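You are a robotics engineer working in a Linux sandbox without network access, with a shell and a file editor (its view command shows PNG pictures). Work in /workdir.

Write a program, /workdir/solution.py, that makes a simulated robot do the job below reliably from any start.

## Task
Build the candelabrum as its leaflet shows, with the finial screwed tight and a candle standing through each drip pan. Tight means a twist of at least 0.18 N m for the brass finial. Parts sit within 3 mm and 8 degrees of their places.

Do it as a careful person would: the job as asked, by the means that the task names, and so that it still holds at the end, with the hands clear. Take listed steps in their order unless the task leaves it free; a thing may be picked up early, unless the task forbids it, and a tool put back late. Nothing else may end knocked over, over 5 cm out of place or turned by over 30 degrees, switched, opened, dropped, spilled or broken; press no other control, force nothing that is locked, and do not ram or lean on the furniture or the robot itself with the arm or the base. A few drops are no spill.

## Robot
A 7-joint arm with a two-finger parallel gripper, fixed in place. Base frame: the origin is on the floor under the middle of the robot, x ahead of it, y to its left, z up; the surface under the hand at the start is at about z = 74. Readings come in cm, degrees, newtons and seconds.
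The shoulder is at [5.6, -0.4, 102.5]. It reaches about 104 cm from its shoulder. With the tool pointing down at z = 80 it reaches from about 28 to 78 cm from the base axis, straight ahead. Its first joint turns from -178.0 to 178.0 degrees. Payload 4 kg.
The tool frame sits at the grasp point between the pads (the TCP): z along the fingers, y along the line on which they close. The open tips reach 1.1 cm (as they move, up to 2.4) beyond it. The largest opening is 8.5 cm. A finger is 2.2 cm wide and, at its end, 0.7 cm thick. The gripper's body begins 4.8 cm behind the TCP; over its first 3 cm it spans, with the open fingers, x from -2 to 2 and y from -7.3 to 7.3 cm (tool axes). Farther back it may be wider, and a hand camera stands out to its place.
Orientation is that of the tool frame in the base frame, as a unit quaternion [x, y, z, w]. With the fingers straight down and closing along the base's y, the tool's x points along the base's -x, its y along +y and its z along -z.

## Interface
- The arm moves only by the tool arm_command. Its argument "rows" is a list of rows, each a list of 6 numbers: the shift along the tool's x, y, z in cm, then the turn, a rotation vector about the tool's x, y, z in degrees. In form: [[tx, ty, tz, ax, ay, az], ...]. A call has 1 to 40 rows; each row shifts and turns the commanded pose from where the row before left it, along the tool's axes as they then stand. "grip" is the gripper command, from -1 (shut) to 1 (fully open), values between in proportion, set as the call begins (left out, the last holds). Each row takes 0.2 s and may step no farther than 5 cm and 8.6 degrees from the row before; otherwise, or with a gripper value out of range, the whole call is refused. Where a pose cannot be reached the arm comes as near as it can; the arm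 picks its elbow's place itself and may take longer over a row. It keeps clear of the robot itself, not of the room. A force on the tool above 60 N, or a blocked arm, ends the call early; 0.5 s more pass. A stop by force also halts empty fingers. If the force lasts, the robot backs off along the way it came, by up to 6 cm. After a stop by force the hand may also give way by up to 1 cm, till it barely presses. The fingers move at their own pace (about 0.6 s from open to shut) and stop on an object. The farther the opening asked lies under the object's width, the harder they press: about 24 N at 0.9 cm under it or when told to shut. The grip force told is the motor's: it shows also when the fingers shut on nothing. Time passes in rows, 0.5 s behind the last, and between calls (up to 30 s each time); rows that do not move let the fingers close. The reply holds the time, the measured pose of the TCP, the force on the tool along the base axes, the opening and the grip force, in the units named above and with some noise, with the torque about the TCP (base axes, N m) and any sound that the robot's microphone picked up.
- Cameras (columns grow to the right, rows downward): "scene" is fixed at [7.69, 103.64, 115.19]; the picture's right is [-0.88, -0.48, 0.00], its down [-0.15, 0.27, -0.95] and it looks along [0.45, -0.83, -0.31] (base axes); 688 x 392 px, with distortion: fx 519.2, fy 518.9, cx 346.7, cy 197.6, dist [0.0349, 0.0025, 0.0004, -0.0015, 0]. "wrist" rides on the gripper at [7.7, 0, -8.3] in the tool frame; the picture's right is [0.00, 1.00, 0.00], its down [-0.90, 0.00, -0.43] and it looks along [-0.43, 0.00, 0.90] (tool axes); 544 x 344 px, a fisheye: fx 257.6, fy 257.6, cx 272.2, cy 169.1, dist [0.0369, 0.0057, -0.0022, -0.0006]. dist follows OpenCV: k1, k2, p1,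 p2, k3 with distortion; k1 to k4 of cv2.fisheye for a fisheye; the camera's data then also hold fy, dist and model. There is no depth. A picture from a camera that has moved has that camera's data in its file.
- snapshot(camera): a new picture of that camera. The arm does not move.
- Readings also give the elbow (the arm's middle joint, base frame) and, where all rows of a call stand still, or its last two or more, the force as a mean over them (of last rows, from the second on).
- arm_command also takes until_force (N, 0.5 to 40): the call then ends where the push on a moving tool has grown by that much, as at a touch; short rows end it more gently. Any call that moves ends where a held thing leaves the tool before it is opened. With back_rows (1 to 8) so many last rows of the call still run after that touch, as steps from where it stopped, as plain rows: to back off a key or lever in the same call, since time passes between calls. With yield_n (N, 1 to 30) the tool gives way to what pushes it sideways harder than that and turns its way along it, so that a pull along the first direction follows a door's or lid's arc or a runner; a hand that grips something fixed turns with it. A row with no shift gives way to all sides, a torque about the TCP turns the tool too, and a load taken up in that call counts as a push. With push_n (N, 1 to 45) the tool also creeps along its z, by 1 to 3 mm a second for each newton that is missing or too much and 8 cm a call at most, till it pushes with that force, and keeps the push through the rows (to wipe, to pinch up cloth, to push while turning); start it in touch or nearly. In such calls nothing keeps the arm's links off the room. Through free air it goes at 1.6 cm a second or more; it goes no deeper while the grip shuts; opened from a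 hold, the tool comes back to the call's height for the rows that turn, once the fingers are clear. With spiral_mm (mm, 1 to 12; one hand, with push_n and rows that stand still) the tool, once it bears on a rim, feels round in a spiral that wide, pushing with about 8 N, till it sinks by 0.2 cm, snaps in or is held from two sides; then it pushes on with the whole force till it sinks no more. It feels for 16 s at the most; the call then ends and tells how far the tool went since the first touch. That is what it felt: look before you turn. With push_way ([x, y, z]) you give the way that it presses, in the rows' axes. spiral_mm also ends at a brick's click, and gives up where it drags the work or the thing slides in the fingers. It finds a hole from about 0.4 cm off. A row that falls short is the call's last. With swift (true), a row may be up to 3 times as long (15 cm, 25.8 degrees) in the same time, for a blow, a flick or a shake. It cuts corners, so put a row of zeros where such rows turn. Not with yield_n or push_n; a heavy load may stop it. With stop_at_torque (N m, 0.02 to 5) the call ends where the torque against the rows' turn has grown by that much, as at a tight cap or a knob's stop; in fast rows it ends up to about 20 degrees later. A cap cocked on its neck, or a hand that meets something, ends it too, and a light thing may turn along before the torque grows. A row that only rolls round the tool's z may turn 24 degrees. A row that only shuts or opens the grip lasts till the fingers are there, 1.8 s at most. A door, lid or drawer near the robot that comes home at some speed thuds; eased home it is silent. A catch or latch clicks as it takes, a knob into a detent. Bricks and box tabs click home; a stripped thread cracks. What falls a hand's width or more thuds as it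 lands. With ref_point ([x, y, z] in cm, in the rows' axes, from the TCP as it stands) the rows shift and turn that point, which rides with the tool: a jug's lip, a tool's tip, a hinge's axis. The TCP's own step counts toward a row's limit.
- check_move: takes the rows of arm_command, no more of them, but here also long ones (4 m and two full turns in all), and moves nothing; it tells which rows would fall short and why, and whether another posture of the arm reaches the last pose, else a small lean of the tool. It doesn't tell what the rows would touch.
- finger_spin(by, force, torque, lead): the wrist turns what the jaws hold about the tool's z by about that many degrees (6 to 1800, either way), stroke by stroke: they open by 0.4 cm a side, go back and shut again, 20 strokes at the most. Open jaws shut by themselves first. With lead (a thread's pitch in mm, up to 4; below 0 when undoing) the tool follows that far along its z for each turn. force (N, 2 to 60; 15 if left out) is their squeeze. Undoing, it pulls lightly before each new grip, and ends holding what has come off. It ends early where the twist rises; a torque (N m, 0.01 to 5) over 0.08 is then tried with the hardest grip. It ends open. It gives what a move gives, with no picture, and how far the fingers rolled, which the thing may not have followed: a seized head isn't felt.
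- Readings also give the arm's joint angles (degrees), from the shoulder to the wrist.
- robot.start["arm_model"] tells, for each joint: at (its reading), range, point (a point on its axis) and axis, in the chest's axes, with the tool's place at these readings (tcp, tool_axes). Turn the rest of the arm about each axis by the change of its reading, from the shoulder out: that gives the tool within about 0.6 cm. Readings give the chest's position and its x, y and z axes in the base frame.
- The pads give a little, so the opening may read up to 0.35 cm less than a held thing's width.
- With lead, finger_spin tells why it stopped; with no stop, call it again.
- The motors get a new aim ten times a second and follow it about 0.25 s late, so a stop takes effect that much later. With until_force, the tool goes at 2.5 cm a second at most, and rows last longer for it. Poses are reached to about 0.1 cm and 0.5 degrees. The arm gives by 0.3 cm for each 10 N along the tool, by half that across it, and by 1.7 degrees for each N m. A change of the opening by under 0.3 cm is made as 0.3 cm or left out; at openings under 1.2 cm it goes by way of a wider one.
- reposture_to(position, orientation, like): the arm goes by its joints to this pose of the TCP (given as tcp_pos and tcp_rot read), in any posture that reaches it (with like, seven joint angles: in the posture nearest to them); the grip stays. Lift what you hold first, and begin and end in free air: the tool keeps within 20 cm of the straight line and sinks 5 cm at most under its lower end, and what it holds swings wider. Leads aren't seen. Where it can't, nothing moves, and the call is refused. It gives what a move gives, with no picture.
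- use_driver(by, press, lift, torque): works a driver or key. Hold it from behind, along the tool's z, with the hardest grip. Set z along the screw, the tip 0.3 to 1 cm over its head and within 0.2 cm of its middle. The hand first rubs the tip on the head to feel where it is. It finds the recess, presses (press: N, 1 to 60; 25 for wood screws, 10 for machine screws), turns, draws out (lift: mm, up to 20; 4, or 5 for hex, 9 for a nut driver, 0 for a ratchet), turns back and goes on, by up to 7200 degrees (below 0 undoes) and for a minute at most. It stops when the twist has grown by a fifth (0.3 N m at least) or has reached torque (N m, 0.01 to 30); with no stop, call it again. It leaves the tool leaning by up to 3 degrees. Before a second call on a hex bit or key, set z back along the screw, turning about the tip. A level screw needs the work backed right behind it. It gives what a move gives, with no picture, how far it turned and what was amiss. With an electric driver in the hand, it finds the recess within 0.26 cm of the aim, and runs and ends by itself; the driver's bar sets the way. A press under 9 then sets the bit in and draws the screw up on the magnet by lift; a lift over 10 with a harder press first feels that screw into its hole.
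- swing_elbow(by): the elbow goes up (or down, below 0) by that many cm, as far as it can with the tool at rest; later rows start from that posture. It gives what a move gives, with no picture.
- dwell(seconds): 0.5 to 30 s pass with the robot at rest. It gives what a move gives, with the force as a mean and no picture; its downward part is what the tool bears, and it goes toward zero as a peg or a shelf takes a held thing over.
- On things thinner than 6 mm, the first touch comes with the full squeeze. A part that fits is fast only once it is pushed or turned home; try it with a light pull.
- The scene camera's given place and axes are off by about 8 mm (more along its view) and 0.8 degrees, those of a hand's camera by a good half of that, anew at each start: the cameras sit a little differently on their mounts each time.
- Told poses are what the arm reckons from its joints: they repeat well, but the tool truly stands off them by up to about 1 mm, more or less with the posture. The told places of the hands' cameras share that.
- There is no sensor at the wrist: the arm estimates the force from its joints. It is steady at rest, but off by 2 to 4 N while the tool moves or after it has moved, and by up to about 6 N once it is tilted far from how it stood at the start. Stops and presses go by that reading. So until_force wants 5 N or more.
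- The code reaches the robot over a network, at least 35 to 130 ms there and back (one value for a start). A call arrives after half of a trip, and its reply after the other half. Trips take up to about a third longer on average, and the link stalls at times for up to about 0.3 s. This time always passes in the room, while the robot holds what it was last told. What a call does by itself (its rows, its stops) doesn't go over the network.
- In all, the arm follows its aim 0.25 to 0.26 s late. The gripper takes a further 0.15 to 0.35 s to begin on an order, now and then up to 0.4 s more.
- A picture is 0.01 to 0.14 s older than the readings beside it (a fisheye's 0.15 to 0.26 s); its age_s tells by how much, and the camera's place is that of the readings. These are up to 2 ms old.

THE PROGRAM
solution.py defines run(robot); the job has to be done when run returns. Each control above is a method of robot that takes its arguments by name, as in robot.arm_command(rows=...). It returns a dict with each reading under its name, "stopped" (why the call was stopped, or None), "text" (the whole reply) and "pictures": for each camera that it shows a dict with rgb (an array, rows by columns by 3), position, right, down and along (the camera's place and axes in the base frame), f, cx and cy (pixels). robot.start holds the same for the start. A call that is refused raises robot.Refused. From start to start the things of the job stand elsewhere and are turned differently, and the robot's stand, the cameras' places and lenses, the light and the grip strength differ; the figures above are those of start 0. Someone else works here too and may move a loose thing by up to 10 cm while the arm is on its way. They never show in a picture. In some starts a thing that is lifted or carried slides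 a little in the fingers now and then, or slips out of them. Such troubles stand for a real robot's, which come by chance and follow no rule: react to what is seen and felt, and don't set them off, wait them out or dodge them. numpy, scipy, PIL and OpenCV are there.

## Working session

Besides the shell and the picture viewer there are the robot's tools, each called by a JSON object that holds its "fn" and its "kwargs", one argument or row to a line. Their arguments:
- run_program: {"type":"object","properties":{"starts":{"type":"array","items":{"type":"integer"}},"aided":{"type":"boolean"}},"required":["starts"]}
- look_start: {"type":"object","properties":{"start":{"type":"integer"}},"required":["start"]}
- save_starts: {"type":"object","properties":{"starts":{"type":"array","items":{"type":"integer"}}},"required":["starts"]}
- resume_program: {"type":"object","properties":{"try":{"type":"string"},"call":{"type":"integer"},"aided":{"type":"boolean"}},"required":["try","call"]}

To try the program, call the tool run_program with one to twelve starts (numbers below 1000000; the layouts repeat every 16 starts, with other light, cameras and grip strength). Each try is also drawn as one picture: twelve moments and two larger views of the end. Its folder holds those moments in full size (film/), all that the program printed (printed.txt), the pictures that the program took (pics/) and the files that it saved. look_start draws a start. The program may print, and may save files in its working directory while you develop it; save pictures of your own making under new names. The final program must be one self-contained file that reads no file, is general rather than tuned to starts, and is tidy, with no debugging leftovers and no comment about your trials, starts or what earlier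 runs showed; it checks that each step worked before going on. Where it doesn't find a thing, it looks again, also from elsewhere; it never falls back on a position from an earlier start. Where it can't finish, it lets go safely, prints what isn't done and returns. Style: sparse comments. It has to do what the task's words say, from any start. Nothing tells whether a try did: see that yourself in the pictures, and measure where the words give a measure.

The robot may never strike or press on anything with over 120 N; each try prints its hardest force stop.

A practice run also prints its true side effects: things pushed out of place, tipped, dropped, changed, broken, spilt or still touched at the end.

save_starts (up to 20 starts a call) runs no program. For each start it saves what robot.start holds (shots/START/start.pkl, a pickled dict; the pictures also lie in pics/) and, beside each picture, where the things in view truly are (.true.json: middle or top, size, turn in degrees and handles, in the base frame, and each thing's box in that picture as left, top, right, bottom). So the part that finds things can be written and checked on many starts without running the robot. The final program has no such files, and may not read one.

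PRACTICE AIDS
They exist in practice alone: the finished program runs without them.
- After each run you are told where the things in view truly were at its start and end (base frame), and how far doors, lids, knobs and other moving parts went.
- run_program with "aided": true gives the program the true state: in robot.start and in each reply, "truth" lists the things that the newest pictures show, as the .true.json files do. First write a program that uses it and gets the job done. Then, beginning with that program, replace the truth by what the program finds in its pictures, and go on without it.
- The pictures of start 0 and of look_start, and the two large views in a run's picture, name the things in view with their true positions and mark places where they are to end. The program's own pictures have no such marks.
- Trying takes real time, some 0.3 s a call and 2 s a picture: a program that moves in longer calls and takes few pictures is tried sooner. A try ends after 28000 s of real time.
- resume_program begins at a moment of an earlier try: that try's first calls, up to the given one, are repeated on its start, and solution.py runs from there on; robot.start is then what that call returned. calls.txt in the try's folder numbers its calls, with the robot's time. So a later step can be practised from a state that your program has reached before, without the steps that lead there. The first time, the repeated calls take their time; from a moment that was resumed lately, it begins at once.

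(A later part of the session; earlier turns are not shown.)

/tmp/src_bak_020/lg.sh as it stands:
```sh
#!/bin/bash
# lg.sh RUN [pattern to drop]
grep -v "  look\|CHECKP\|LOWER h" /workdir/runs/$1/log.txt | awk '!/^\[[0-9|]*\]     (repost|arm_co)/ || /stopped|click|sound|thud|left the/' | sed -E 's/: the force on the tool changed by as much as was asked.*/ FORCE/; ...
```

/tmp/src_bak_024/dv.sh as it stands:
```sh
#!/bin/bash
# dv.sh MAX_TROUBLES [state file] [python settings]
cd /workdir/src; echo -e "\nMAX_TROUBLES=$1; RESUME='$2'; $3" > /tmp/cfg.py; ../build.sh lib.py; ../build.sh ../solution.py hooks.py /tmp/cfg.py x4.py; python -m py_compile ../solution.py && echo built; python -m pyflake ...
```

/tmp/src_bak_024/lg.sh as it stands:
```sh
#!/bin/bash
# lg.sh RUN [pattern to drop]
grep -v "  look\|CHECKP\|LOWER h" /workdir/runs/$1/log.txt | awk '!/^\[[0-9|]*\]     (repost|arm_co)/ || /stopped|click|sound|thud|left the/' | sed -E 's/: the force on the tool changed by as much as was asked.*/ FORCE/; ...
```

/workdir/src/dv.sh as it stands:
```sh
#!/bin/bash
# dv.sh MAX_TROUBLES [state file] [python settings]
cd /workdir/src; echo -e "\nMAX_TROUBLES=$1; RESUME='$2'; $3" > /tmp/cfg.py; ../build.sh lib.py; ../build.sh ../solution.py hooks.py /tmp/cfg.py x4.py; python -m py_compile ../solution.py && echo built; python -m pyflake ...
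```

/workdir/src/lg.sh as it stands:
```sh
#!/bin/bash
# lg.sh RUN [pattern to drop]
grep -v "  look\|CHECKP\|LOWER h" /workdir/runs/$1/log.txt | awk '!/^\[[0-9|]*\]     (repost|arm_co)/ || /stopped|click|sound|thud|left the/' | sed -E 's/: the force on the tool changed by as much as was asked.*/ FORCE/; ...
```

{"fn": "run_program", "kwargs": {
  "starts": [56,57,58,59,60,61,62,63]
}}

```text
start 56: the program ran to its end; ended at 1451 s after 737 calls; force stops 0; side effects: none; picture: runs/026_start56/film.png
truly, at the start (base frame, cm): marble base middle [66.4, 14.6, 83.7], turned -15.0 degrees; blue glass stem middle [53.2, 1.5, 77.3], turned 92.0 degrees; brass arm hub middle [44.7, 3.6, 75.6], turned 140.0 degrees; blue glass crown middle [80.9, 3.5, 76.0], turned 62.0 degrees; brass candle arm middle [42.4, 37.5, 75.1], turned -13.0 degrees; glass drip pan middle [58.0, -21.4, 75.0], turned -172.0 degrees; short yellow candle middle [53.0, 29.8, 80.7], turned -85.0 degrees; brass candle arm middle [54.2, 39.7, 77.5], turned -91.0 degrees; glass drip pan middle [48.8, -16.5, 75.0], turned -37.0 degrees; short yellow candle middle [59.0, 30.2, 80.7], turned -85.0 degrees; brass candle arm middle [50.7, 28.3, 75.2], turned -74.0 degrees; glass drip pan middle [59.6, -8.6, 75.0], turned -81.0 degrees; short yellow candle middle [65.0, 30.7, 80.7], turned -85.0 degrees; brass candle arm middle [63.0, 39.6, 77.5], turned 28.0 degrees; glass drip pan middle [74.1, -17.4, 75.0], turned 14.0 degrees; short yellow candle middle [70.9, 31.2, 80.7], turned -85.0 degrees
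truly, at the end (base frame, cm): marble base middle [66.4, 14.6, 83.7], turned -15.0 degrees; blue glass stem middle [66.5, 14.7, 81.7], turned 1.0 degrees; brass arm hub middle [66.4, 14.6, 86.6], turned -105.0 degrees; blue glass crown middle [66.5, 14.6, 90.2], turned 47.0 degrees; brass candle arm middle [68.1, 20.9, 88.7], turned 75.0 degrees; glass drip pan middle [69.0, 24.6, 91.9], turned -131.0 degrees; short yellow candle middle [63.9, 4.5, 95.0], turned -143.0 degrees; brass candle arm middle [72.8, 13.0, 88.7], turned -15.0 degrees; glass drip pan middle [63.9, 4.6, 91.9], turned -44.0 degrees; short yellow candle middle [56.4, 17.3, 94.9], turned -83.0 degrees; brass candle arm middle [64.8, 8.3, 88.7], turned -104.0 degrees; glass drip pan middle [56.5, 17.2, 91.9], turned -30.0 degrees; short yellow candle middle [76.5, 12.0, 95.0], turned -87.0 degrees; brass candle arm middle [60.1, 16.2, 88.7], turned 165.0 degrees; glass drip pan middle [76.5, 12.0, 91.9], turned 44.0 degrees; short yellow candle middle [69.0, 24.7, 95.0], turned -87.0 degrees
riders 16 troubles 2 cpu 161 rss 309

start 57: the program ran to its end; ended at 1524 s after 768 calls; force stops 0; side effects: none; picture: runs/026_start57/film.png
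truly, at the start (base frame, cm): marble base middle [67.7, 24.4, 83.7], turned 169.0 degrees; blue glass stem middle [53.2, 27.0, 77.3], turned 138.0 degrees; brass arm hub middle [54.4, 7.1, 75.6], turned -131.0 degrees; blue glass crown middle [70.9, -15.8, 76.0], turned 7.0 degrees; brass candle arm middle [33.5, 55.4, 75.1], turned 120.0 degrees; glass drip pan middle [40.3, 21.9, 75.0], turned -121.0 degrees; short yellow candle middle [41.8, 43.0, 80.7], turned -98.0 degrees; brass candle arm middle [60.8, 50.1, 75.9], turned 76.0 degrees; glass drip pan middle [35.2, 5.4, 75.0], turned -103.0 degrees; short yellow candle middle [47.8, 42.2, 80.7], turned -98.0 degrees; brass candle arm middle [80.8, 57.7, 76.7], turned 143.0 degrees; glass drip pan middle [81.7, 4.2, 75.0], turned 78.0 degrees; short yellow candle middle [53.7, 41.4, 80.7], turned -98.0 degrees; brass candle arm middle [68.8, 41.7, 75.1], turned 173.0 degrees; glass drip pan middle [60.4, -13.7, 75.0], turned -109.0 degrees; short yellow candle middle [59.7, 40.5, 80.7], turned -98.0 degrees
truly, at the end (base frame, cm): marble base middle [67.7, 24.4, 83.7], turned 169.0 degrees; blue glass stem middle [67.7, 24.3, 81.7], turned 93.0 degrees; brass arm hub middle [67.7, 24.4, 86.6], turned -11.0 degrees; blue glass crown middle [67.8, 24.4, 90.2], turned 45.0 degrees; brass candle arm middle [66.5, 18.0, 88.7], turned -101.0 degrees; glass drip pan middle [65.8, 14.3, 91.9], turned 147.0 degrees; short yellow candle middle [57.6, 26.5, 95.0], turned -133.0 degrees; brass candle arm middle [61.3, 25.7, 88.7], turned 169.0 degrees; glass drip pan middle [77.9, 22.4, 91.9], turned 15.0 degrees; short yellow candle middle [69.8, 34.6, 94.9], turned 135.0 degrees; brass candle arm middle [69.0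, 30.8, 88.7], turned 79.0 degrees; glass drip pan middle [69.7, 34.5, 91.9], turned 110.0 degrees; short yellow candle middle [77.9, 22.5, 95.0], turned 171.0 degrees; brass candle arm middle [74.1, 23.1, 88.7], turned -11.0 degrees; glass drip pan middle [57.6, 26.4, 91.9], turned -35.0 degrees; short yellow candle middle [65.8, 14.2, 94.9], turned -138.0 degrees
riders 16 troubles 2 cpu 159 rss 314

start 58: the program ran to its end; ended at 1311 s after 691 calls; force stops 0; side effects: none; picture: runs/026_start58/film.png
truly, at the start (base frame, cm): marble base middle [60.0, -11.9, 83.7], turned 175.0 degrees; blue glass stem middle [41.0, 3.4, 77.3], turned 96.0 degrees; brass arm hub middle [66.6, 7.9, 75.6], turned -166.0 degrees; blue glass crown middle [64.4, -27.7, 76.0], turned 111.0 degrees; brass candle arm middle [56.9, 12.9, 76.7], turned -112.0 degrees; glass drip pan middle [41.7, -5.0, 75.0], turned -77.0 degrees; short yellow candle middle [52.2, 22.9, 80.7], turned -92.0 degrees; brass candle arm middle [54.5, 30.9, 75.9], turned -44.0 degrees; glass drip pan middle [40.0, -19.6, 75.0], turned -65.0 degrees; short yellow candle middle [58.2, 22.7, 80.7], turned -92.0 degrees; brass candle arm middle [41.1, 32.6, 76.7], turned 136.0 degrees; glass drip pan middle [76.3, -33.8, 75.0], turned 18.0 degrees; short yellow candle middle [64.2, 22.5, 80.7], turned -92.0 degrees; brass candle arm middle [70.7, 33.2, 77.5], turned -23.0 degrees; glass drip pan middle [54.7, -41.4, 75.0], turned 12.0 degrees; short yellow candle middle [70.2, 22.3, 80.7], turned -92.0 degrees
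truly, at the end (base frame, cm): marble base middle [60.0, -11.9, 83.7], turned 175.0 degrees; blue glass stem middle [60.0, -11.9, 81.7], turned 84.0 degrees; brass arm hub middle [60.0, -11.9, 86.6], turned 175.0 degrees; blue glass crown middle [60.1, -11.9, 90.2], turned 149.0 degrees; brass candle arm middle [66.5, -12.5, 88.7], turned -5.0 degrees; glass drip pan middle [49.8, -11.1, 91.9], turned -104.0 degrees; short yellow candle middle [61.0, -1.6, 95.0], turned -137.0 degrees; brass candle arm middle [53.5, -11.3, 88.7], turned 175.0 degrees; glass drip pan middle [61.0, -1.6, 91.9], turned -12.0 degrees; short yellow candle middle [70.4, -12.8, 95.0], turned -117.0 degrees; brass candle arm middle [60.6, -5.4, 88.7], turned 85.0 degrees; glass drip pan middle [59.1, -22.2, 91.9], turned 47.0 degrees; short yellow candle middle [49.7, -11.1, 95.0], turned -123.0 degrees; brass candle arm middle [59.4, -18.4, 88.7], turned -95.0 degrees; glass drip pan middle [70.4, -12.8, 91.9], turned 64.0 degrees; short yellow candle middle [59.1, -22.3, 94.9], turned -156.0 degrees
riders 16 troubles 0 cpu 131 rss 311

start 59: the program ran to its end; ended at 1264 s after 674 calls; force stops 0; side effects: none; picture: runs/026_start59/film.png
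truly, at the start (base frame, cm): marble base middle [68.8, -13.7, 83.7], turned 174.0 degrees; blue glass stem middle [39.4, -9.4, 77.3], turned -71.0 degrees; brass arm hub middle [56.4, -26.5, 75.6], turned 165.0 degrees; blue glass crown middle [64.8, -43.0, 76.0], turned -147.0 degrees; brass candle arm middle [55.9, -1.0, 76.7], turned -11.0 degrees; glass drip pan middle [43.5, -19.0, 75.0], turned -135.0 degrees; short yellow candle middle [56.4, 7.6, 80.7], turned -96.0 degrees; brass candle arm middle [68.9, 13.8, 77.5], turned -132.0 degrees; glass drip pan middle [81.2, -46.9, 75.0], turned 62.0 degrees; short yellow candle middle [62.4, 7.0, 80.7], turned -96.0 degrees; brass candle arm middle [40.4, 11.9, 75.1], turned -11.0 degrees; glass drip pan middle [41.7, -48.3, 75.0], turned 145.0 degrees; short yellow candle middle [68.3, 6.3, 80.7], turned -96.0 degrees; brass candle arm middle [79.3, 18.0, 77.0], turned 60.0 degrees; glass drip pan middle [53.1, -40.6, 75.0], turned 88.0 degrees; short yellow candle middle [74.3, 5.7, 80.7], turned -96.0 degrees
truly, at the end (base frame, cm): marble base middle [68.8, -13.6, 83.7], turned 174.0 degrees; blue glass stem middle [68.8, -13.6, 81.7], turned 9.0 degrees; brass arm hub middle [68.8, -13.6, 86.6], turned 86.0 degrees; blue glass crown middle [68.9, -13.6, 90.2], turned -153.0 degrees; brass candle arm middle [68.4, -20.1, 88.7], turned -94.0 degrees; glass drip pan middle [69.5, -3.3, 91.9], turned -77.0 degrees; short yellow candle middle [58.4, -13.0, 94.9], turned -148.0 degrees; brass candle arm middle [62.3, -13.2, 88.7], turned 176.0 degrees; glass drip pan middle [79.1, -14.3, 91.9], turned 118.0 degrees; short yellow candle middle [68.2, -24.1, 94.9], turned -124.0 degrees; brass candle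 arm middle [69.3, -7.1, 88.7], turned 86.0 degrees; glass drip pan middle [58.5, -12.9, 91.9], turned -166.0 degrees; short yellow candle middle [79.2, -14.3, 94.9], turned -46.0 degrees; brass candle arm middle [75.3, -14.1, 88.7], turned -4.0 degrees; glass drip pan middle [68.1, -24.0, 91.9], turned 109.0 degrees; short yellow candle middle [69.6, -3.2, 95.0], turned -101.0 degrees
riders 16 troubles 1 cpu 124 rss 317

start 60: the program ran to its end; ended at 1265 s after 680 calls; force stops 0; side effects: none; picture: runs/026_start60/film.png
truly, at the start (base frame, cm): marble base middle [64.4, -28.3, 83.7], turned -80.0 degrees; blue glass stem middle [60.3, -54.0, 77.3], turned 139.0 degrees; brass arm hub middle [50.0, -35.3, 75.6], turned 20.0 degrees; blue glass crown middle [37.4, -54.3, 76.0], turned -94.0 degrees; brass candle arm middle [47.7, 4.8, 77.0], turned 118.0 degrees; glass drip pan middle [34.5, -62.9, 75.0], turned 31.0 degrees; short yellow candle middle [51.2, -6.1, 80.7], turned -88.0 degrees; brass candle arm middle [45.4, -20.0, 76.7], turned 52.0 degrees; glass drip pan middle [45.9, -61.3, 75.0], turned 114.0 degrees; short yellow candle middle [57.2, -5.9, 80.7], turned -88.0 degrees; brass candle arm middle [62.8, 6.2, 78.5], turned -88.0 degrees; glass drip pan middle [81.1, -60.9, 75.0], turned -1.0 degrees; short yellow candle middle [63.2, -5.7, 80.7], turned -88.0 degrees; brass candle arm middle [76.5, 10.4, 75.1], turned -148.0 degrees; glass drip pan middle [56.0, -64.3, 75.0], turned 77.0 degrees; short yellow candle middle [69.2, -5.6, 80.7], turned -88.0 degrees
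truly, at the end (base frame, cm): marble base middle [64.4, -28.3, 83.7], turned -80.0 degrees; blue glass stem middle [64.4, -28.3, 81.7], turned -173.0 degrees; brass arm hub middle [64.5, -28.4, 86.6], turned -80.0 degrees; blue glass crown middle [64.5, -28.4, 90.2], turned -58.0 degrees; brass candle arm middle [63.4, -21.9, 88.7], turned 100.0 degrees; glass drip pan middle [62.7, -18.2, 91.9], turned 66.0 degrees; short yellow candle middle [54.3, -30.2, 94.9], turned -79.0 degrees; brass candle arm middle [70.9, -27.3, 88.7], turned 10.0 degrees; glass drip pan middle [54.4, -30.1, 91.9], turned 165.0 degrees; short yellow candle middle [66.3, -38.6, 95.0], turned -113.0 degrees; brass candle arm middle [58.0, -29.5, 88.7], turned -170.0 degrees; glass drip pan middle [74.7, -26.6, 91.9], turned -62.0 degrees; short yellow candle middle [74.7, -26.6, 94.9], turned -37.0 degrees; brass candle arm middle [65.6, -34.8, 88.7], turned -80.0 degrees; glass drip pan middle [66.3, -38.5, 91.9], turned 96.0 degrees; short yellow candle middle [62.8, -18.1, 95.0], turned -93.0 degrees
riders 16 troubles 0 cpu 115 rss 310

start 61: the program ran to its end; ended at 1632 s after 817 calls; force stops 0; side effects: none; picture: runs/026_start61/film.png
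truly, at the start (base frame, cm): marble base middle [43.6, 6.1, 83.7], turned -173.0 degrees; blue glass stem middle [58.3, 13.7, 77.3], turned -104.0 degrees; brass arm hub middle [71.3, 15.9, 75.6], turned -75.0 degrees; blue glass crown middle [75.2, -21.5, 76.0], turned -17.0 degrees; brass candle arm middle [69.9, 29.8, 75.1], turned -76.0 degrees; glass drip pan middle [44.5, -17.6, 75.0], turned 94.0 degrees; short yellow candle middle [53.3, 40.9, 80.7], turned -98.0 degrees; brass candle arm middle [56.4, 48.2, 75.9], turned -21.0 degrees; glass drip pan middle [46.2, -7.5, 75.0], turned 82.0 degrees; short yellow candle middle [59.2, 40.1, 80.7], turned -98.0 degrees; brass candle arm middle [45.5, 41.5, 76.7], turned -76.0 degrees; glass drip pan middle [56.6, -23.4, 75.0], turned 170.0 degrees; short yellow candle middle [65.1, 39.2, 80.7], turned -98.0 degrees; brass candle arm middle [78.1, 41.8, 76.2], turned 167.0 degrees; glass drip pan middle [67.2, -2.7, 75.0], turned 90.0 degrees; short yellow candle middle [71.1, 38.3, 80.7], turned -98.0 degrees
truly, at the end (base frame, cm): marble base middle [43.6, 6.1, 83.7], turned -173.0 degrees; blue glass stem middle [43.6, 6.0, 81.7], turned -98.0 degrees; brass arm hub middle [43.6, 6.0, 86.6], turned -83.0 degrees; blue glass crown middle [43.5, 6.0, 90.2], turned 57.0 degrees; brass candle arm middle [50.0, 6.8, 88.7], turned 7.0 degrees; glass drip pan middle [44.9, -4.2, 91.9], turned 124.0 degrees; short yellow candle middle [44.9, -4.3, 95.0], turned 164.0 degrees; brass candle arm middle [44.4, -0.5, 88.7], turned -83.0 degrees; glass drip pan middle [33.2, 4.7, 91.9], turned 153.0 degrees; short yellow candle middle [33.2, 4.7, 94.9], turned -97.0 degrees; brass candle arm middle [42.8, 12.5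, 88.7], turned 97.0 degrees; glass drip pan middle [53.7, 7.3, 91.9], turned -124.0 degrees; short yellow candle middle [42.3, 16.3, 95.0], turned -48.0 degrees; brass candle arm middle [37.1, 5.2, 88.7], turned -173.0 degrees; glass drip pan middle [42.3, 16.2, 91.9], turned 167.0 degrees; short yellow candle middle [53.8, 7.3, 95.0], turned -156.0 degrees
riders 16 troubles 2 cpu 191 rss 332

start 62: the program ran to its end; ended at 1380 s after 693 calls; force stops 0; side effects: none; picture: runs/026_start62/film.png
truly, at the start (base frame, cm): marble base middle [61.2, 11.8, 83.7], turned -93.0 degrees; blue glass stem middle [42.7, 17.3, 77.3], turned 86.0 degrees; brass arm hub middle [58.7, -13.8, 75.6], turned -105.0 degrees; blue glass crown middle [46.0, 4.8, 76.0], turned 160.0 degrees; brass candle arm middle [50.6, 53.4, 75.5], turned -14.0 degrees; glass drip pan middle [65.8, -4.1, 75.0], turned 126.0 degrees; short yellow candle middle [52.2, 41.0, 80.7], turned -107.0 degrees; brass candle arm middle [63.0, 45.1, 77.5], turned 149.0 degrees; glass drip pan middle [56.7, -4.6, 75.0], turned -167.0 degrees; short yellow candle middle [57.9, 39.3, 80.7], turned -107.0 degrees; brass candle arm middle [58.5, 28.2, 76.7], turned -78.0 degrees; glass drip pan middle [81.0, -21.8, 75.0], turned 134.0 degrees; short yellow candle middle [63.7, 37.6, 80.7], turned -107.0 degrees; brass candle arm middle [74.0, 20.0, 76.7], turned -75.0 degrees; glass drip pan middle [73.3, 5.8, 75.0], turned 140.0 degrees; short yellow candle middle [69.4, 35.9, 80.7], turned -107.0 degrees
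truly, at the end (base frame, cm): marble base middle [61.2, 11.8, 83.7], turned -93.0 degrees; blue glass stem middle [61.2, 11.7, 81.7], turned 91.0 degrees; brass arm hub middle [61.2, 11.7, 86.6], turned -93.0 degrees; blue glass crown middle [61.2, 11.8, 90.2], turned -179.0 degrees; brass candle arm middle [54.7, 12.1, 88.7], turned 177.0 degrees; glass drip pan middle [60.7, 1.5, 91.9], turned 121.0 degrees; short yellow candle middle [50.9, 12.4, 95.0], turned -103.0 degrees; brass candle arm middle [61.6, 18.3, 88.7], turned 87.0 degrees; glass drip pan middle [71.5, 11.1, 91.9], turned 180.0 degrees; short yellow candle middle [60.7, 1.4, 95.0], turned -168.0 degrees; brass candle arm middle [60.9, 5.2, 88.7], turned -93.0 degrees; glass drip pan middle [61.8, 21.9, 91.9], turned -158.0 degrees; short yellow candle middle [61.8, 22.1, 95.0], turned -106.0 degrees; brass candle arm middle [67.7, 11.4, 88.7], turned -3.0 degrees; glass drip pan middle [50.9, 12.4, 91.9], turned -178.0 degrees; short yellow candle middle [71.6, 11.2, 94.9], turned -141.0 degrees
riders 16 troubles 2 cpu 157 rss 309

start 63: the program ran to its end; ended at 1275 s after 655 calls; force stops 0; side effects: none; picture: runs/026_start63/film.png
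truly, at the start (base frame, cm): marble base middle [55.1, -14.5, 83.7], turned -118.0 degrees; blue glass stem middle [50.3, -39.5, 77.3], turned -78.0 degrees; brass arm hub middle [35.0, -35.3, 75.6], turned 135.0 degrees; blue glass crown middle [72.1, -11.3, 76.0], turned -90.0 degrees; brass candle arm middle [44.4, 13.2, 76.7], turned -84.0 degrees; glass drip pan middle [63.7, -41.4, 75.0], turned -170.0 degrees; short yellow candle middle [50.2, 20.7, 80.7], turned -95.0 degrees; brass candle arm middle [41.6, 41.1, 76.7], turned -90.0 degrees; glass drip pan middle [52.1, -29.0, 75.0], turned -78.0 degrees; short yellow candle middle [56.2, 20.2, 80.7], turned -95.0 degrees; brass candle arm middle [64.7, 12.3, 75.3], turned -65.0 degrees; glass drip pan middle [69.9, -28.6, 75.0], turned -109.0 degrees; short yellow candle middle [62.2, 19.7, 80.7], turned -95.0 degrees; brass candle arm middle [78.9, 34.0, 75.1], turned 125.0 degrees; glass drip pan middle [28.0, -12.6, 75.0], turned 127.0 degrees; short yellow candle middle [68.1, 19.2, 80.7], turned -95.0 degrees
truly, at the end (base frame, cm): marble base middle [55.1, -14.6, 83.7], turned -118.0 degrees; blue glass stem middle [55.2, -14.6, 81.7], turned -71.0 degrees; brass arm hub middle [55.1, -14.6, 86.6], turned 152.0 degrees; blue glass crown middle [55.2, -14.6, 90.2], turned -130.0 degrees; brass candle arm middle [52.1, -20.3, 88.7], turned -118.0 degrees; glass drip pan middle [64.3, -19.4, 91.9], turned -168.0 degrees; short yellow candle middle [64.4, -19.4, 95.0], turned -147.0 degrees; brass candle arm middle [58.1, -8.8, 88.7], turned 62.0 degrees; glass drip pan middle [46.0, -9.8, 91.9], turned -24.0 degrees; short yellow candle middle [46.0, -9.7, 95.0], turned -149.0 degrees; brass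 candle arm middle [60.9, -17.6, 88.7], turned -28.0 degrees; glass drip pan middle [59.8, -5.4, 91.9], turned -44.0 degrees; short yellow candle middle [59.9, -5.3, 94.9], turned -108.0 degrees; brass candle arm middle [49.3, -11.5, 88.7], turned 152.0 degrees; glass drip pan middle [50.4, -23.8, 91.9], turned -166.0 degrees; short yellow candle middle [50.3, -23.8, 94.9], turned -138.0 degrees
riders 16 troubles 0 cpu 140 rss 324
```

```bash
cd /workdir; for s in 56 57 58 59 60 61 62 63; do echo "== $s"; W=150 ./lg.sh 026_start$s | grep "TROUBLE\|GONE\|COAX\|NOT SEAT\|DRAG\|CLEAR\|UNDO\|DONE"; done; cat build.sh; cat dv.sh; ls runs | tail -12
```

```text
== 56
== 57
== 58
== 59
== 60
== 61
== 62
== 63
#!/bin/bash
# usage: build.sh out [extra files]
cd /workdir/src; out=$1; shift
cat $(ls p[0-9]*_*.py | sort -t_ -k1.2,1.2 -k1.3,1.3 | python -c "
import sys,re
n=[l.strip() for l in sys.stdin]
print(' '.join(sorted(n,key=lambda f:re.match(r'p(\d+)',f).group(1).ljust(2,'0'))))") "$@" > $out
025_start52
025_start53
025_start54
025_start55
026_start56
026_start57
026_start58
026_start59
026_start60
026_start61
026_start62
026_start63bash: ./lg.sh: No such file or directory
bash: ./lg.sh: No such file or directory
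bash: ./lg.sh: No such file or directory
bash: ./lg.sh: No such file or directory
bash: ./lg.sh: No such file or directory
bash: ./lg.sh: No such file or directory
bash: ./lg.sh: No such file or directory
bash: ./lg.sh: No such file or directory
cat: dv.sh: No such file or directory
```

```bash
cd /workdir; ls; ls src; cat src/lg.sh src/dv.sh
```

```text
__pycache__
build.sh
pics
runs
shots
solution.py
src
start0
v
P3.pkl
cam0.py
dev.py
dv.sh
e1.py
e2.py
e3.py
e4.py
exp_base.py
held.py
hooks.py
lg.sh
lib.py
meas.py
models_param.py
mont.py
old
p1_geometry.py
p2_parts.py
p35_find.py
p3_vision.py
p4_arm.py
p5_plan.py
p6_room.py
p7_stock.py
p8_job.py
sf2.py
shapefit.py
show.py
smoke.py
t1.py
t10.py
t11.py
t12.py
t13.py
t14.py
t15.py
t16.py
t16r.sh
t16s.py
t17.py
t18.py
t19.py
t2.py
t20.py
t21.py
t24.py
t26.py
t3.py
t4.py
t5.py
t6.py
t7.py
t8.py
t9.py
top.py
x1.py
x2.py
x3.py
x4.py
x5.py
#!/bin/bash
# lg.sh RUN [pattern to drop]
grep -v "  look\|CHECKP\|LOWER h" /workdir/runs/$1/log.txt | awk '!/^\[[0-9|]*\]     (repost|arm_co)/ || /stopped|click|sound|thud|left the/' | sed -E 's/: the force on the tool changed by as much as was asked.*/ FORCE/; s/  +/ /g' | grep -v "${2:-XXXX}" | cut -c1-${W:-170}
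#!/bin/bash
# dv.sh MAX_TROUBLES [state file] [python settings]
cd /workdir/src; echo -e "\nMAX_TROUBLES=$1; RESUME='$2'; $3" > /tmp/cfg.py; ../build.sh lib.py; ../build.sh ../solution.py hooks.py /tmp/cfg.py x4.py; python -m py_compile ../solution.py && echo built; python -m pyflakes lib.py 2>/dev/null
```

```bash
cd /workdir/src; for s in 56 57 58 59 60 61 62 63; do echo "== $s"; W=150 ./lg.sh 026_start$s | grep "TROUBLE\|GONE\|COAX\|NOT SEAT\|DRAG\|CLEAR\|UNDO\|DONE"; done; ls ../runs/026_start56
```

```text
== 56
[0|1] TROUBLE nothing has been seen yet []
[94|32] TROUBLE the hand was stopped on its way: stopped in row 5: the held thing left the tool; the commanded pose is now the measured one []
[233|67] GONE [array([59.5 , 30.62, 81.2 ])]
[233|67] TROUBLE something is no longer where it was [array([59.5 , 30.62, 81.2 ])]
[454|99] COAXED grope h 0.93
[735|161] DONE
== 57
[0|1] TROUBLE nothing has been seen yet []
[210|56] NOT SEATED arm
[210|56] TROUBLE the arm does not sit right [array([68.1 , 26.22, 88.19])]
[222|59] NOT SEATED arm
[222|59] NOT SEATED arm
[256|77] DRAG True arm [65.05 40.5 75.52] [67.79 41.6 78.91] lean -20 [3.7 1.53 0. ]
[267|77] TROUBLE the arm lay too tight to be grasped [array([68.75, 42.03, 75.52])]
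[768|159] DONE
== 58
[0|1] TROUBLE nothing has been seen yet []
[71|27] COAXED rock h -0.09
[687|131] DONE
== 59
[0|1] TROUBLE nothing has been seen yet []
[521|91] GONE [array([ 68.88, -13.72, 75.99])]
[521|91] TROUBLE something is no longer where it was [array([ 68.88, -13.72, 75.99])]
[673|124] DONE
== 60
[0|1] TROUBLE nothing has been seen yet []
[397|69] COAXED grope h 0.59
[679|115] DONE
== 61
[0|1] TROUBLE nothing has been seen yet []
[101|34] COAXED rock h 0.47
[377|121] COAXED grope h -0.12
[432|127] TROUBLE the hand was stopped on its way: stopped in row 3: the held thing left the tool; the commanded pose is now the measured one []
[677|165] COAXED rock h 2.07
[759|174] GONE [array([59.21, 40.08, 81.22])]
[759|174] TROUBLE something is no longer where it was [array([59.21, 40.08, 81.22])]
[814|191] DONE
== 62
[0|1] TROUBLE nothing has been seen yet []
[107|35] NOT SEATED hub
[107|35] TROUBLE the hub does not sit right [array([61.25, 11.74, 85. ])]
[234|71] TROUBLE the hand was stopped on its way: stopped in row 5: the held thing left the tool; the commanded pose is now the measured one []
[689|157] DONE
== 63
[0|1] TROUBLE nothing has been seen yet []
[655|140] DONE
calls.txt
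film
film.png
log.txt
pics
printed.txt
solution.py
state_106.pkl
state_122.pkl
state_140.pkl
state_155.pkl
state_176.pkl
state_192.pkl
state_213.pkl
state_227.pkl
state_244.pkl
state_265.pkl
state_280.pkl
state_296.pkl
state_310.pkl
state_332.pkl
state_347.pkl
state_364.pkl
state_379.pkl
state_395.pkl
state_410.pkl
state_428.pkl
state_43.pkl
state_444.pkl
state_467.pkl
state_482.pkl
state_500.pkl
state_514.pkl
state_531.pkl
state_546.pkl
state_564.pkl
state_578.pkl
state_59.pkl
state_596.pkl
state_611.pkl
state_628.pkl
state_644.pkl
state_661.pkl
state_675.pkl
state_692.pkl
state_706.pkl
state_77.pkl
state_93.pkl
view_001.pkl
view_002.pkl
view_003.pkl
view_004.pkl
view_005.pkl
view_006.pkl
view_007.pkl
view_008.pkl
view_009.pkl
view_010.pkl
view_011.pkl
view_012.pkl
view_013.pkl
view_014.pkl
view_015.pkl
view_016.pkl
view_017.pkl
view_018.pkl
view_019.pkl
view_020.pkl
view_021.pkl
view_022.pkl
view_023.pkl
view_024.pkl
view_025.pkl
view_026.pkl
view_027.pkl
view_028.pkl
view_029.pkl
view_030.pkl
view_031.pkl
view_032.pkl
view_033.pkl
view_034.pkl
view_035.pkl
view_036.pkl
view_037.pkl
view_038.pkl
view_039.pkl
view_040.pkl
view_041.pkl
view_042.pkl
view_043.pkl
view_044.pkl
view_045.pkl
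view_046.pkl
view_047.pkl
view_048.pkl
view_049.pkl
view_050.pkl
view_051.pkl
view_052.pkl
view_053.pkl
view_054.pkl
view_055.pkl
view_056.pkl
view_057.pkl
view_058.pkl
view_059.pkl
view_060.pkl
view_061.pkl
view_062.pkl
view_063.pkl
view_064.pkl
view_065.pkl
view_066.pkl
view_067.pkl
view_068.pkl
view_069.pkl
view_070.pkl
view_071.pkl
view_072.pkl
view_073.pkl
view_074.pkl
view_075.pkl
view_076.pkl
view_077.pkl
view_078.pkl
view_079.pkl
view_080.pkl
view_081.pkl
view_082.pkl
view_083.pkl
view_084.pkl
view_085.pkl
view_086.pkl
view_087.pkl
view_088.pkl
view_089.pkl
view_090.pkl
view_091.pkl
view_092.pkl
view_093.pkl
view_094.pkl
view_095.pkl
view_096.pkl
view_097.pkl
view_098.pkl
view_099.pkl
view_100.pkl
view_101.pkl
view_102.pkl
view_103.pkl
view_104.pkl
view_105.pkl
view_106.pkl
view_107.pkl
view_108.pkl
view_109.pkl
view_110.pkl
view_111.pkl
view_112.pkl
view_113.pkl
view_114.pkl
view_115.pkl
view_116.pkl
view_117.pkl
view_118.pkl
view_119.pkl
view_120.pkl
view_121.pkl
view_122.pkl
view_123.pkl
view_124.pkl
view_125.pkl
view_126.pkl
view_127.pkl
view_128.pkl
view_129.pkl
view_130.pkl
```

```bash
cd /workdir/src; W=190 ./lg.sh 026_start62 | awk -F'[][|]' '$2>=80 && $2<=135' | head -70; echo; W=190 ./lg.sh 026_start57 | awk -F'[][|]' '$2>=185 && $2<=300' | head -90
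```

```text
[90|34] PICKED moved [0.01 0.01 0.01] open 5.75
[90|34] PUT hub [61.16 11.75 85. ] lean 30
[94|34] held q 0.81 d [ 0.01 0.01 -0. ] [ 0.02 0.01 -0. ] tilt 0.2 
[94|34] sight base [61.25 11.7 74. ] yaw -3.2 q 0.84 goal [61.25 11.7 85. ]
[101|34] arm_co {'rows': 23, 'until_force': 7} t216 [61.32 11.22 87.84] F [-1. -0.5 -2.5] M [0.34 0.28 0.29] o 5.75 g 42.4 stopped in row 16 FORCE
[101|34] LOWERED h 0.01
[103|35] held q 0.77 d [0. 0.01 0. ] [-0.03 0.03 0.07] tilt 0.3 
[107|35] seen hub None (q 0.44 off [-0. -0.01 -0.03] tilt 0.0) (q 0.21 off [-0.05 -0.01 0.59] tilt 0.3)
[107|35] NOT SEATED hub
[107|35] TROUBLE the hub does not sit right [array([61.25, 11.74, 85. ])]
[119|37] seen hub -0.11 (q 0.65 off [ 0.02 -0. -0.11] tilt 0.1) (q 0.49 off [-0.05 -0.02 0.2 ] tilt 0.1)
[119|37] SEATED hub
[119|37] STOCK lacking []
[119|46] PLAN arm at [59.4 24.56 77.78] tilt 5 cost 0.1 (pick lean 5 roll -5, o1.6, b5) -> GOAL
[133|47] PICKED moved [ 0. 0.02 -0.01] open 2.88
[133|47] PUT arm [61.12 9.78 88.2 ] lean 0

[190|53] PICKED moved [-0. 0. 0.11] open 2.79
[190|53] PUT arm [68.12 26.25 88.19] lean 50
[195|54] held q 0.74 SLID d [ 0.14 0.03 -0.18] [ 0.42 -0.4 -0.27] tilt 0.4 
[195|54] sight base [67.72 24.31 74. ] yaw 78.2 q 0.77 goal [68.09 26.24 88.19]
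[198|55] held q 0.64 d [ 0.04 0.04 -0. ] [-0.05 0.09 -0.15] tilt 0.4 
[198|55] sight base [67.72 24.28 74. ] yaw 78.1 q 0.71 goal [68.08 26.21 88.19]
[204|55] arm_co {'rows': 23, 'until_force': 7} t373 [68.93 34.69 91.11] F [-0.2 -1. 2.3] M [ 0.03 -0.25 0.07] o 2.79 g 27.3 stopped in row 23 FORCE
[204|55] LOWERED h -0.23
[206|56] held q 0.58 SLID d [ 0.12 0.03 -0.07] [-0.65 3.53 0.66] tilt 3.7 
[210|56] seen arm None (q 0.42 off [-0.02 0.06 -0.06] tilt 2.4) (q 0.11 off [0.02 0.05 0.7 ] tilt 2.3)
[210|56] NOT SEATED arm
[210|56] TROUBLE the arm does not sit right [array([68.1 , 26.22, 88.19])]
[222|58] seen arm -0.09 (q 0.69 off [-0.01 0.03 -0.09] tilt 2.6) (q 0.60 off [-0.04 -0.03 0.19] tilt 3.4)
[222|58] SEATED arm
[222|59] seen arm None (q 0.01 off [ 0.01 -0.05 0.03] tilt 1.9) (q 0.02 off [ 0.01 -0.03 0.73] tilt 1.9)
[222|59] NOT SEATED arm
[222|59] ASTRAY arm lacking 0
[222|59] seen arm None (q 0.05 off [ 0.05 -0.01 0.05] tilt 1.8) (q 0.04 off [ 0.03 -0.01 0.67] tilt 1.9)
[222|59] NOT SEATED arm
[222|59] ASTRAY arm lacking 0
[222|59] STOCK lacking []
[222|61] PLAN arm at [30.53 57.87 75.53] tilt 85 cost 2.8 (pick lean -45 roll -0, o1.6, b5) -> GOAL
[236|62] PICKED moved [-0.01 0.02 0.02] open 2.89
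[236|62] PUT arm [67.37 22.4 88.17] lean 40
[241|63] held q 0.69 d [-0.03 0.03 -0.03] [0.03 0.29 0.04] tilt 0.5 
[241|63] sight base [67.71 24.34 73.99] yaw 78.8 q 0.69 goal [67.31 22.45 88.19]
[244|64] held q 0.66 d [-0.04 0.03 -0.04] [-0.01 0.33 0.06] tilt 0.4 
[244|65] sight base [67.71 24.31 73.99] yaw 78.9 q 0.69 goal [67.34 22.44 88.19]
[250|65] arm_co {'rows': 24, 'until_force': 7} t456 [64.75 14.47 91.58] F [-0.4 -1.5 3. ] M [0.1 0.03 0.02] o 2.89 g 27.7 stopped in row 22 FORCE
[250|65] LOWERED h -0.04
[252|66] held q 0.72 d [-0.05 0.04 0.01] [ 0.49 2.49 -0.55] tilt 2.5 
[256|66] seen arm -0.04 (q 0.57 off [ 0.04 -0.02 -0.04] tilt 2.1) (q 0.34 off [-0.03 -0.02 0.68] tilt 2.0)
[256|66] SEATED arm
[256|68] PLAN None
[256|77] DRAG True arm [65.05 40.5 75.52] [67.79 41.6 78.91] lean -20 [3.7 1.53 0. ]
[267|77] TROUBLE the arm lay too tight to be grasped [array([68.75, 42.03, 75.52])]
[281|80] STOCK lacking []
[281|83] PLAN SPARE arm at [67.96 41.92 75.41] tilt 85 cost 11.3 (pick lean 15 roll 15, o0.9, b5) -> park [46.98 1.07 74.61] tilt 85
[296|84] PICKED moved [-0. -0.02 0.02] open 0.91
[296|84] PUT arm [46.98 1.07 74.61] lean 15
```

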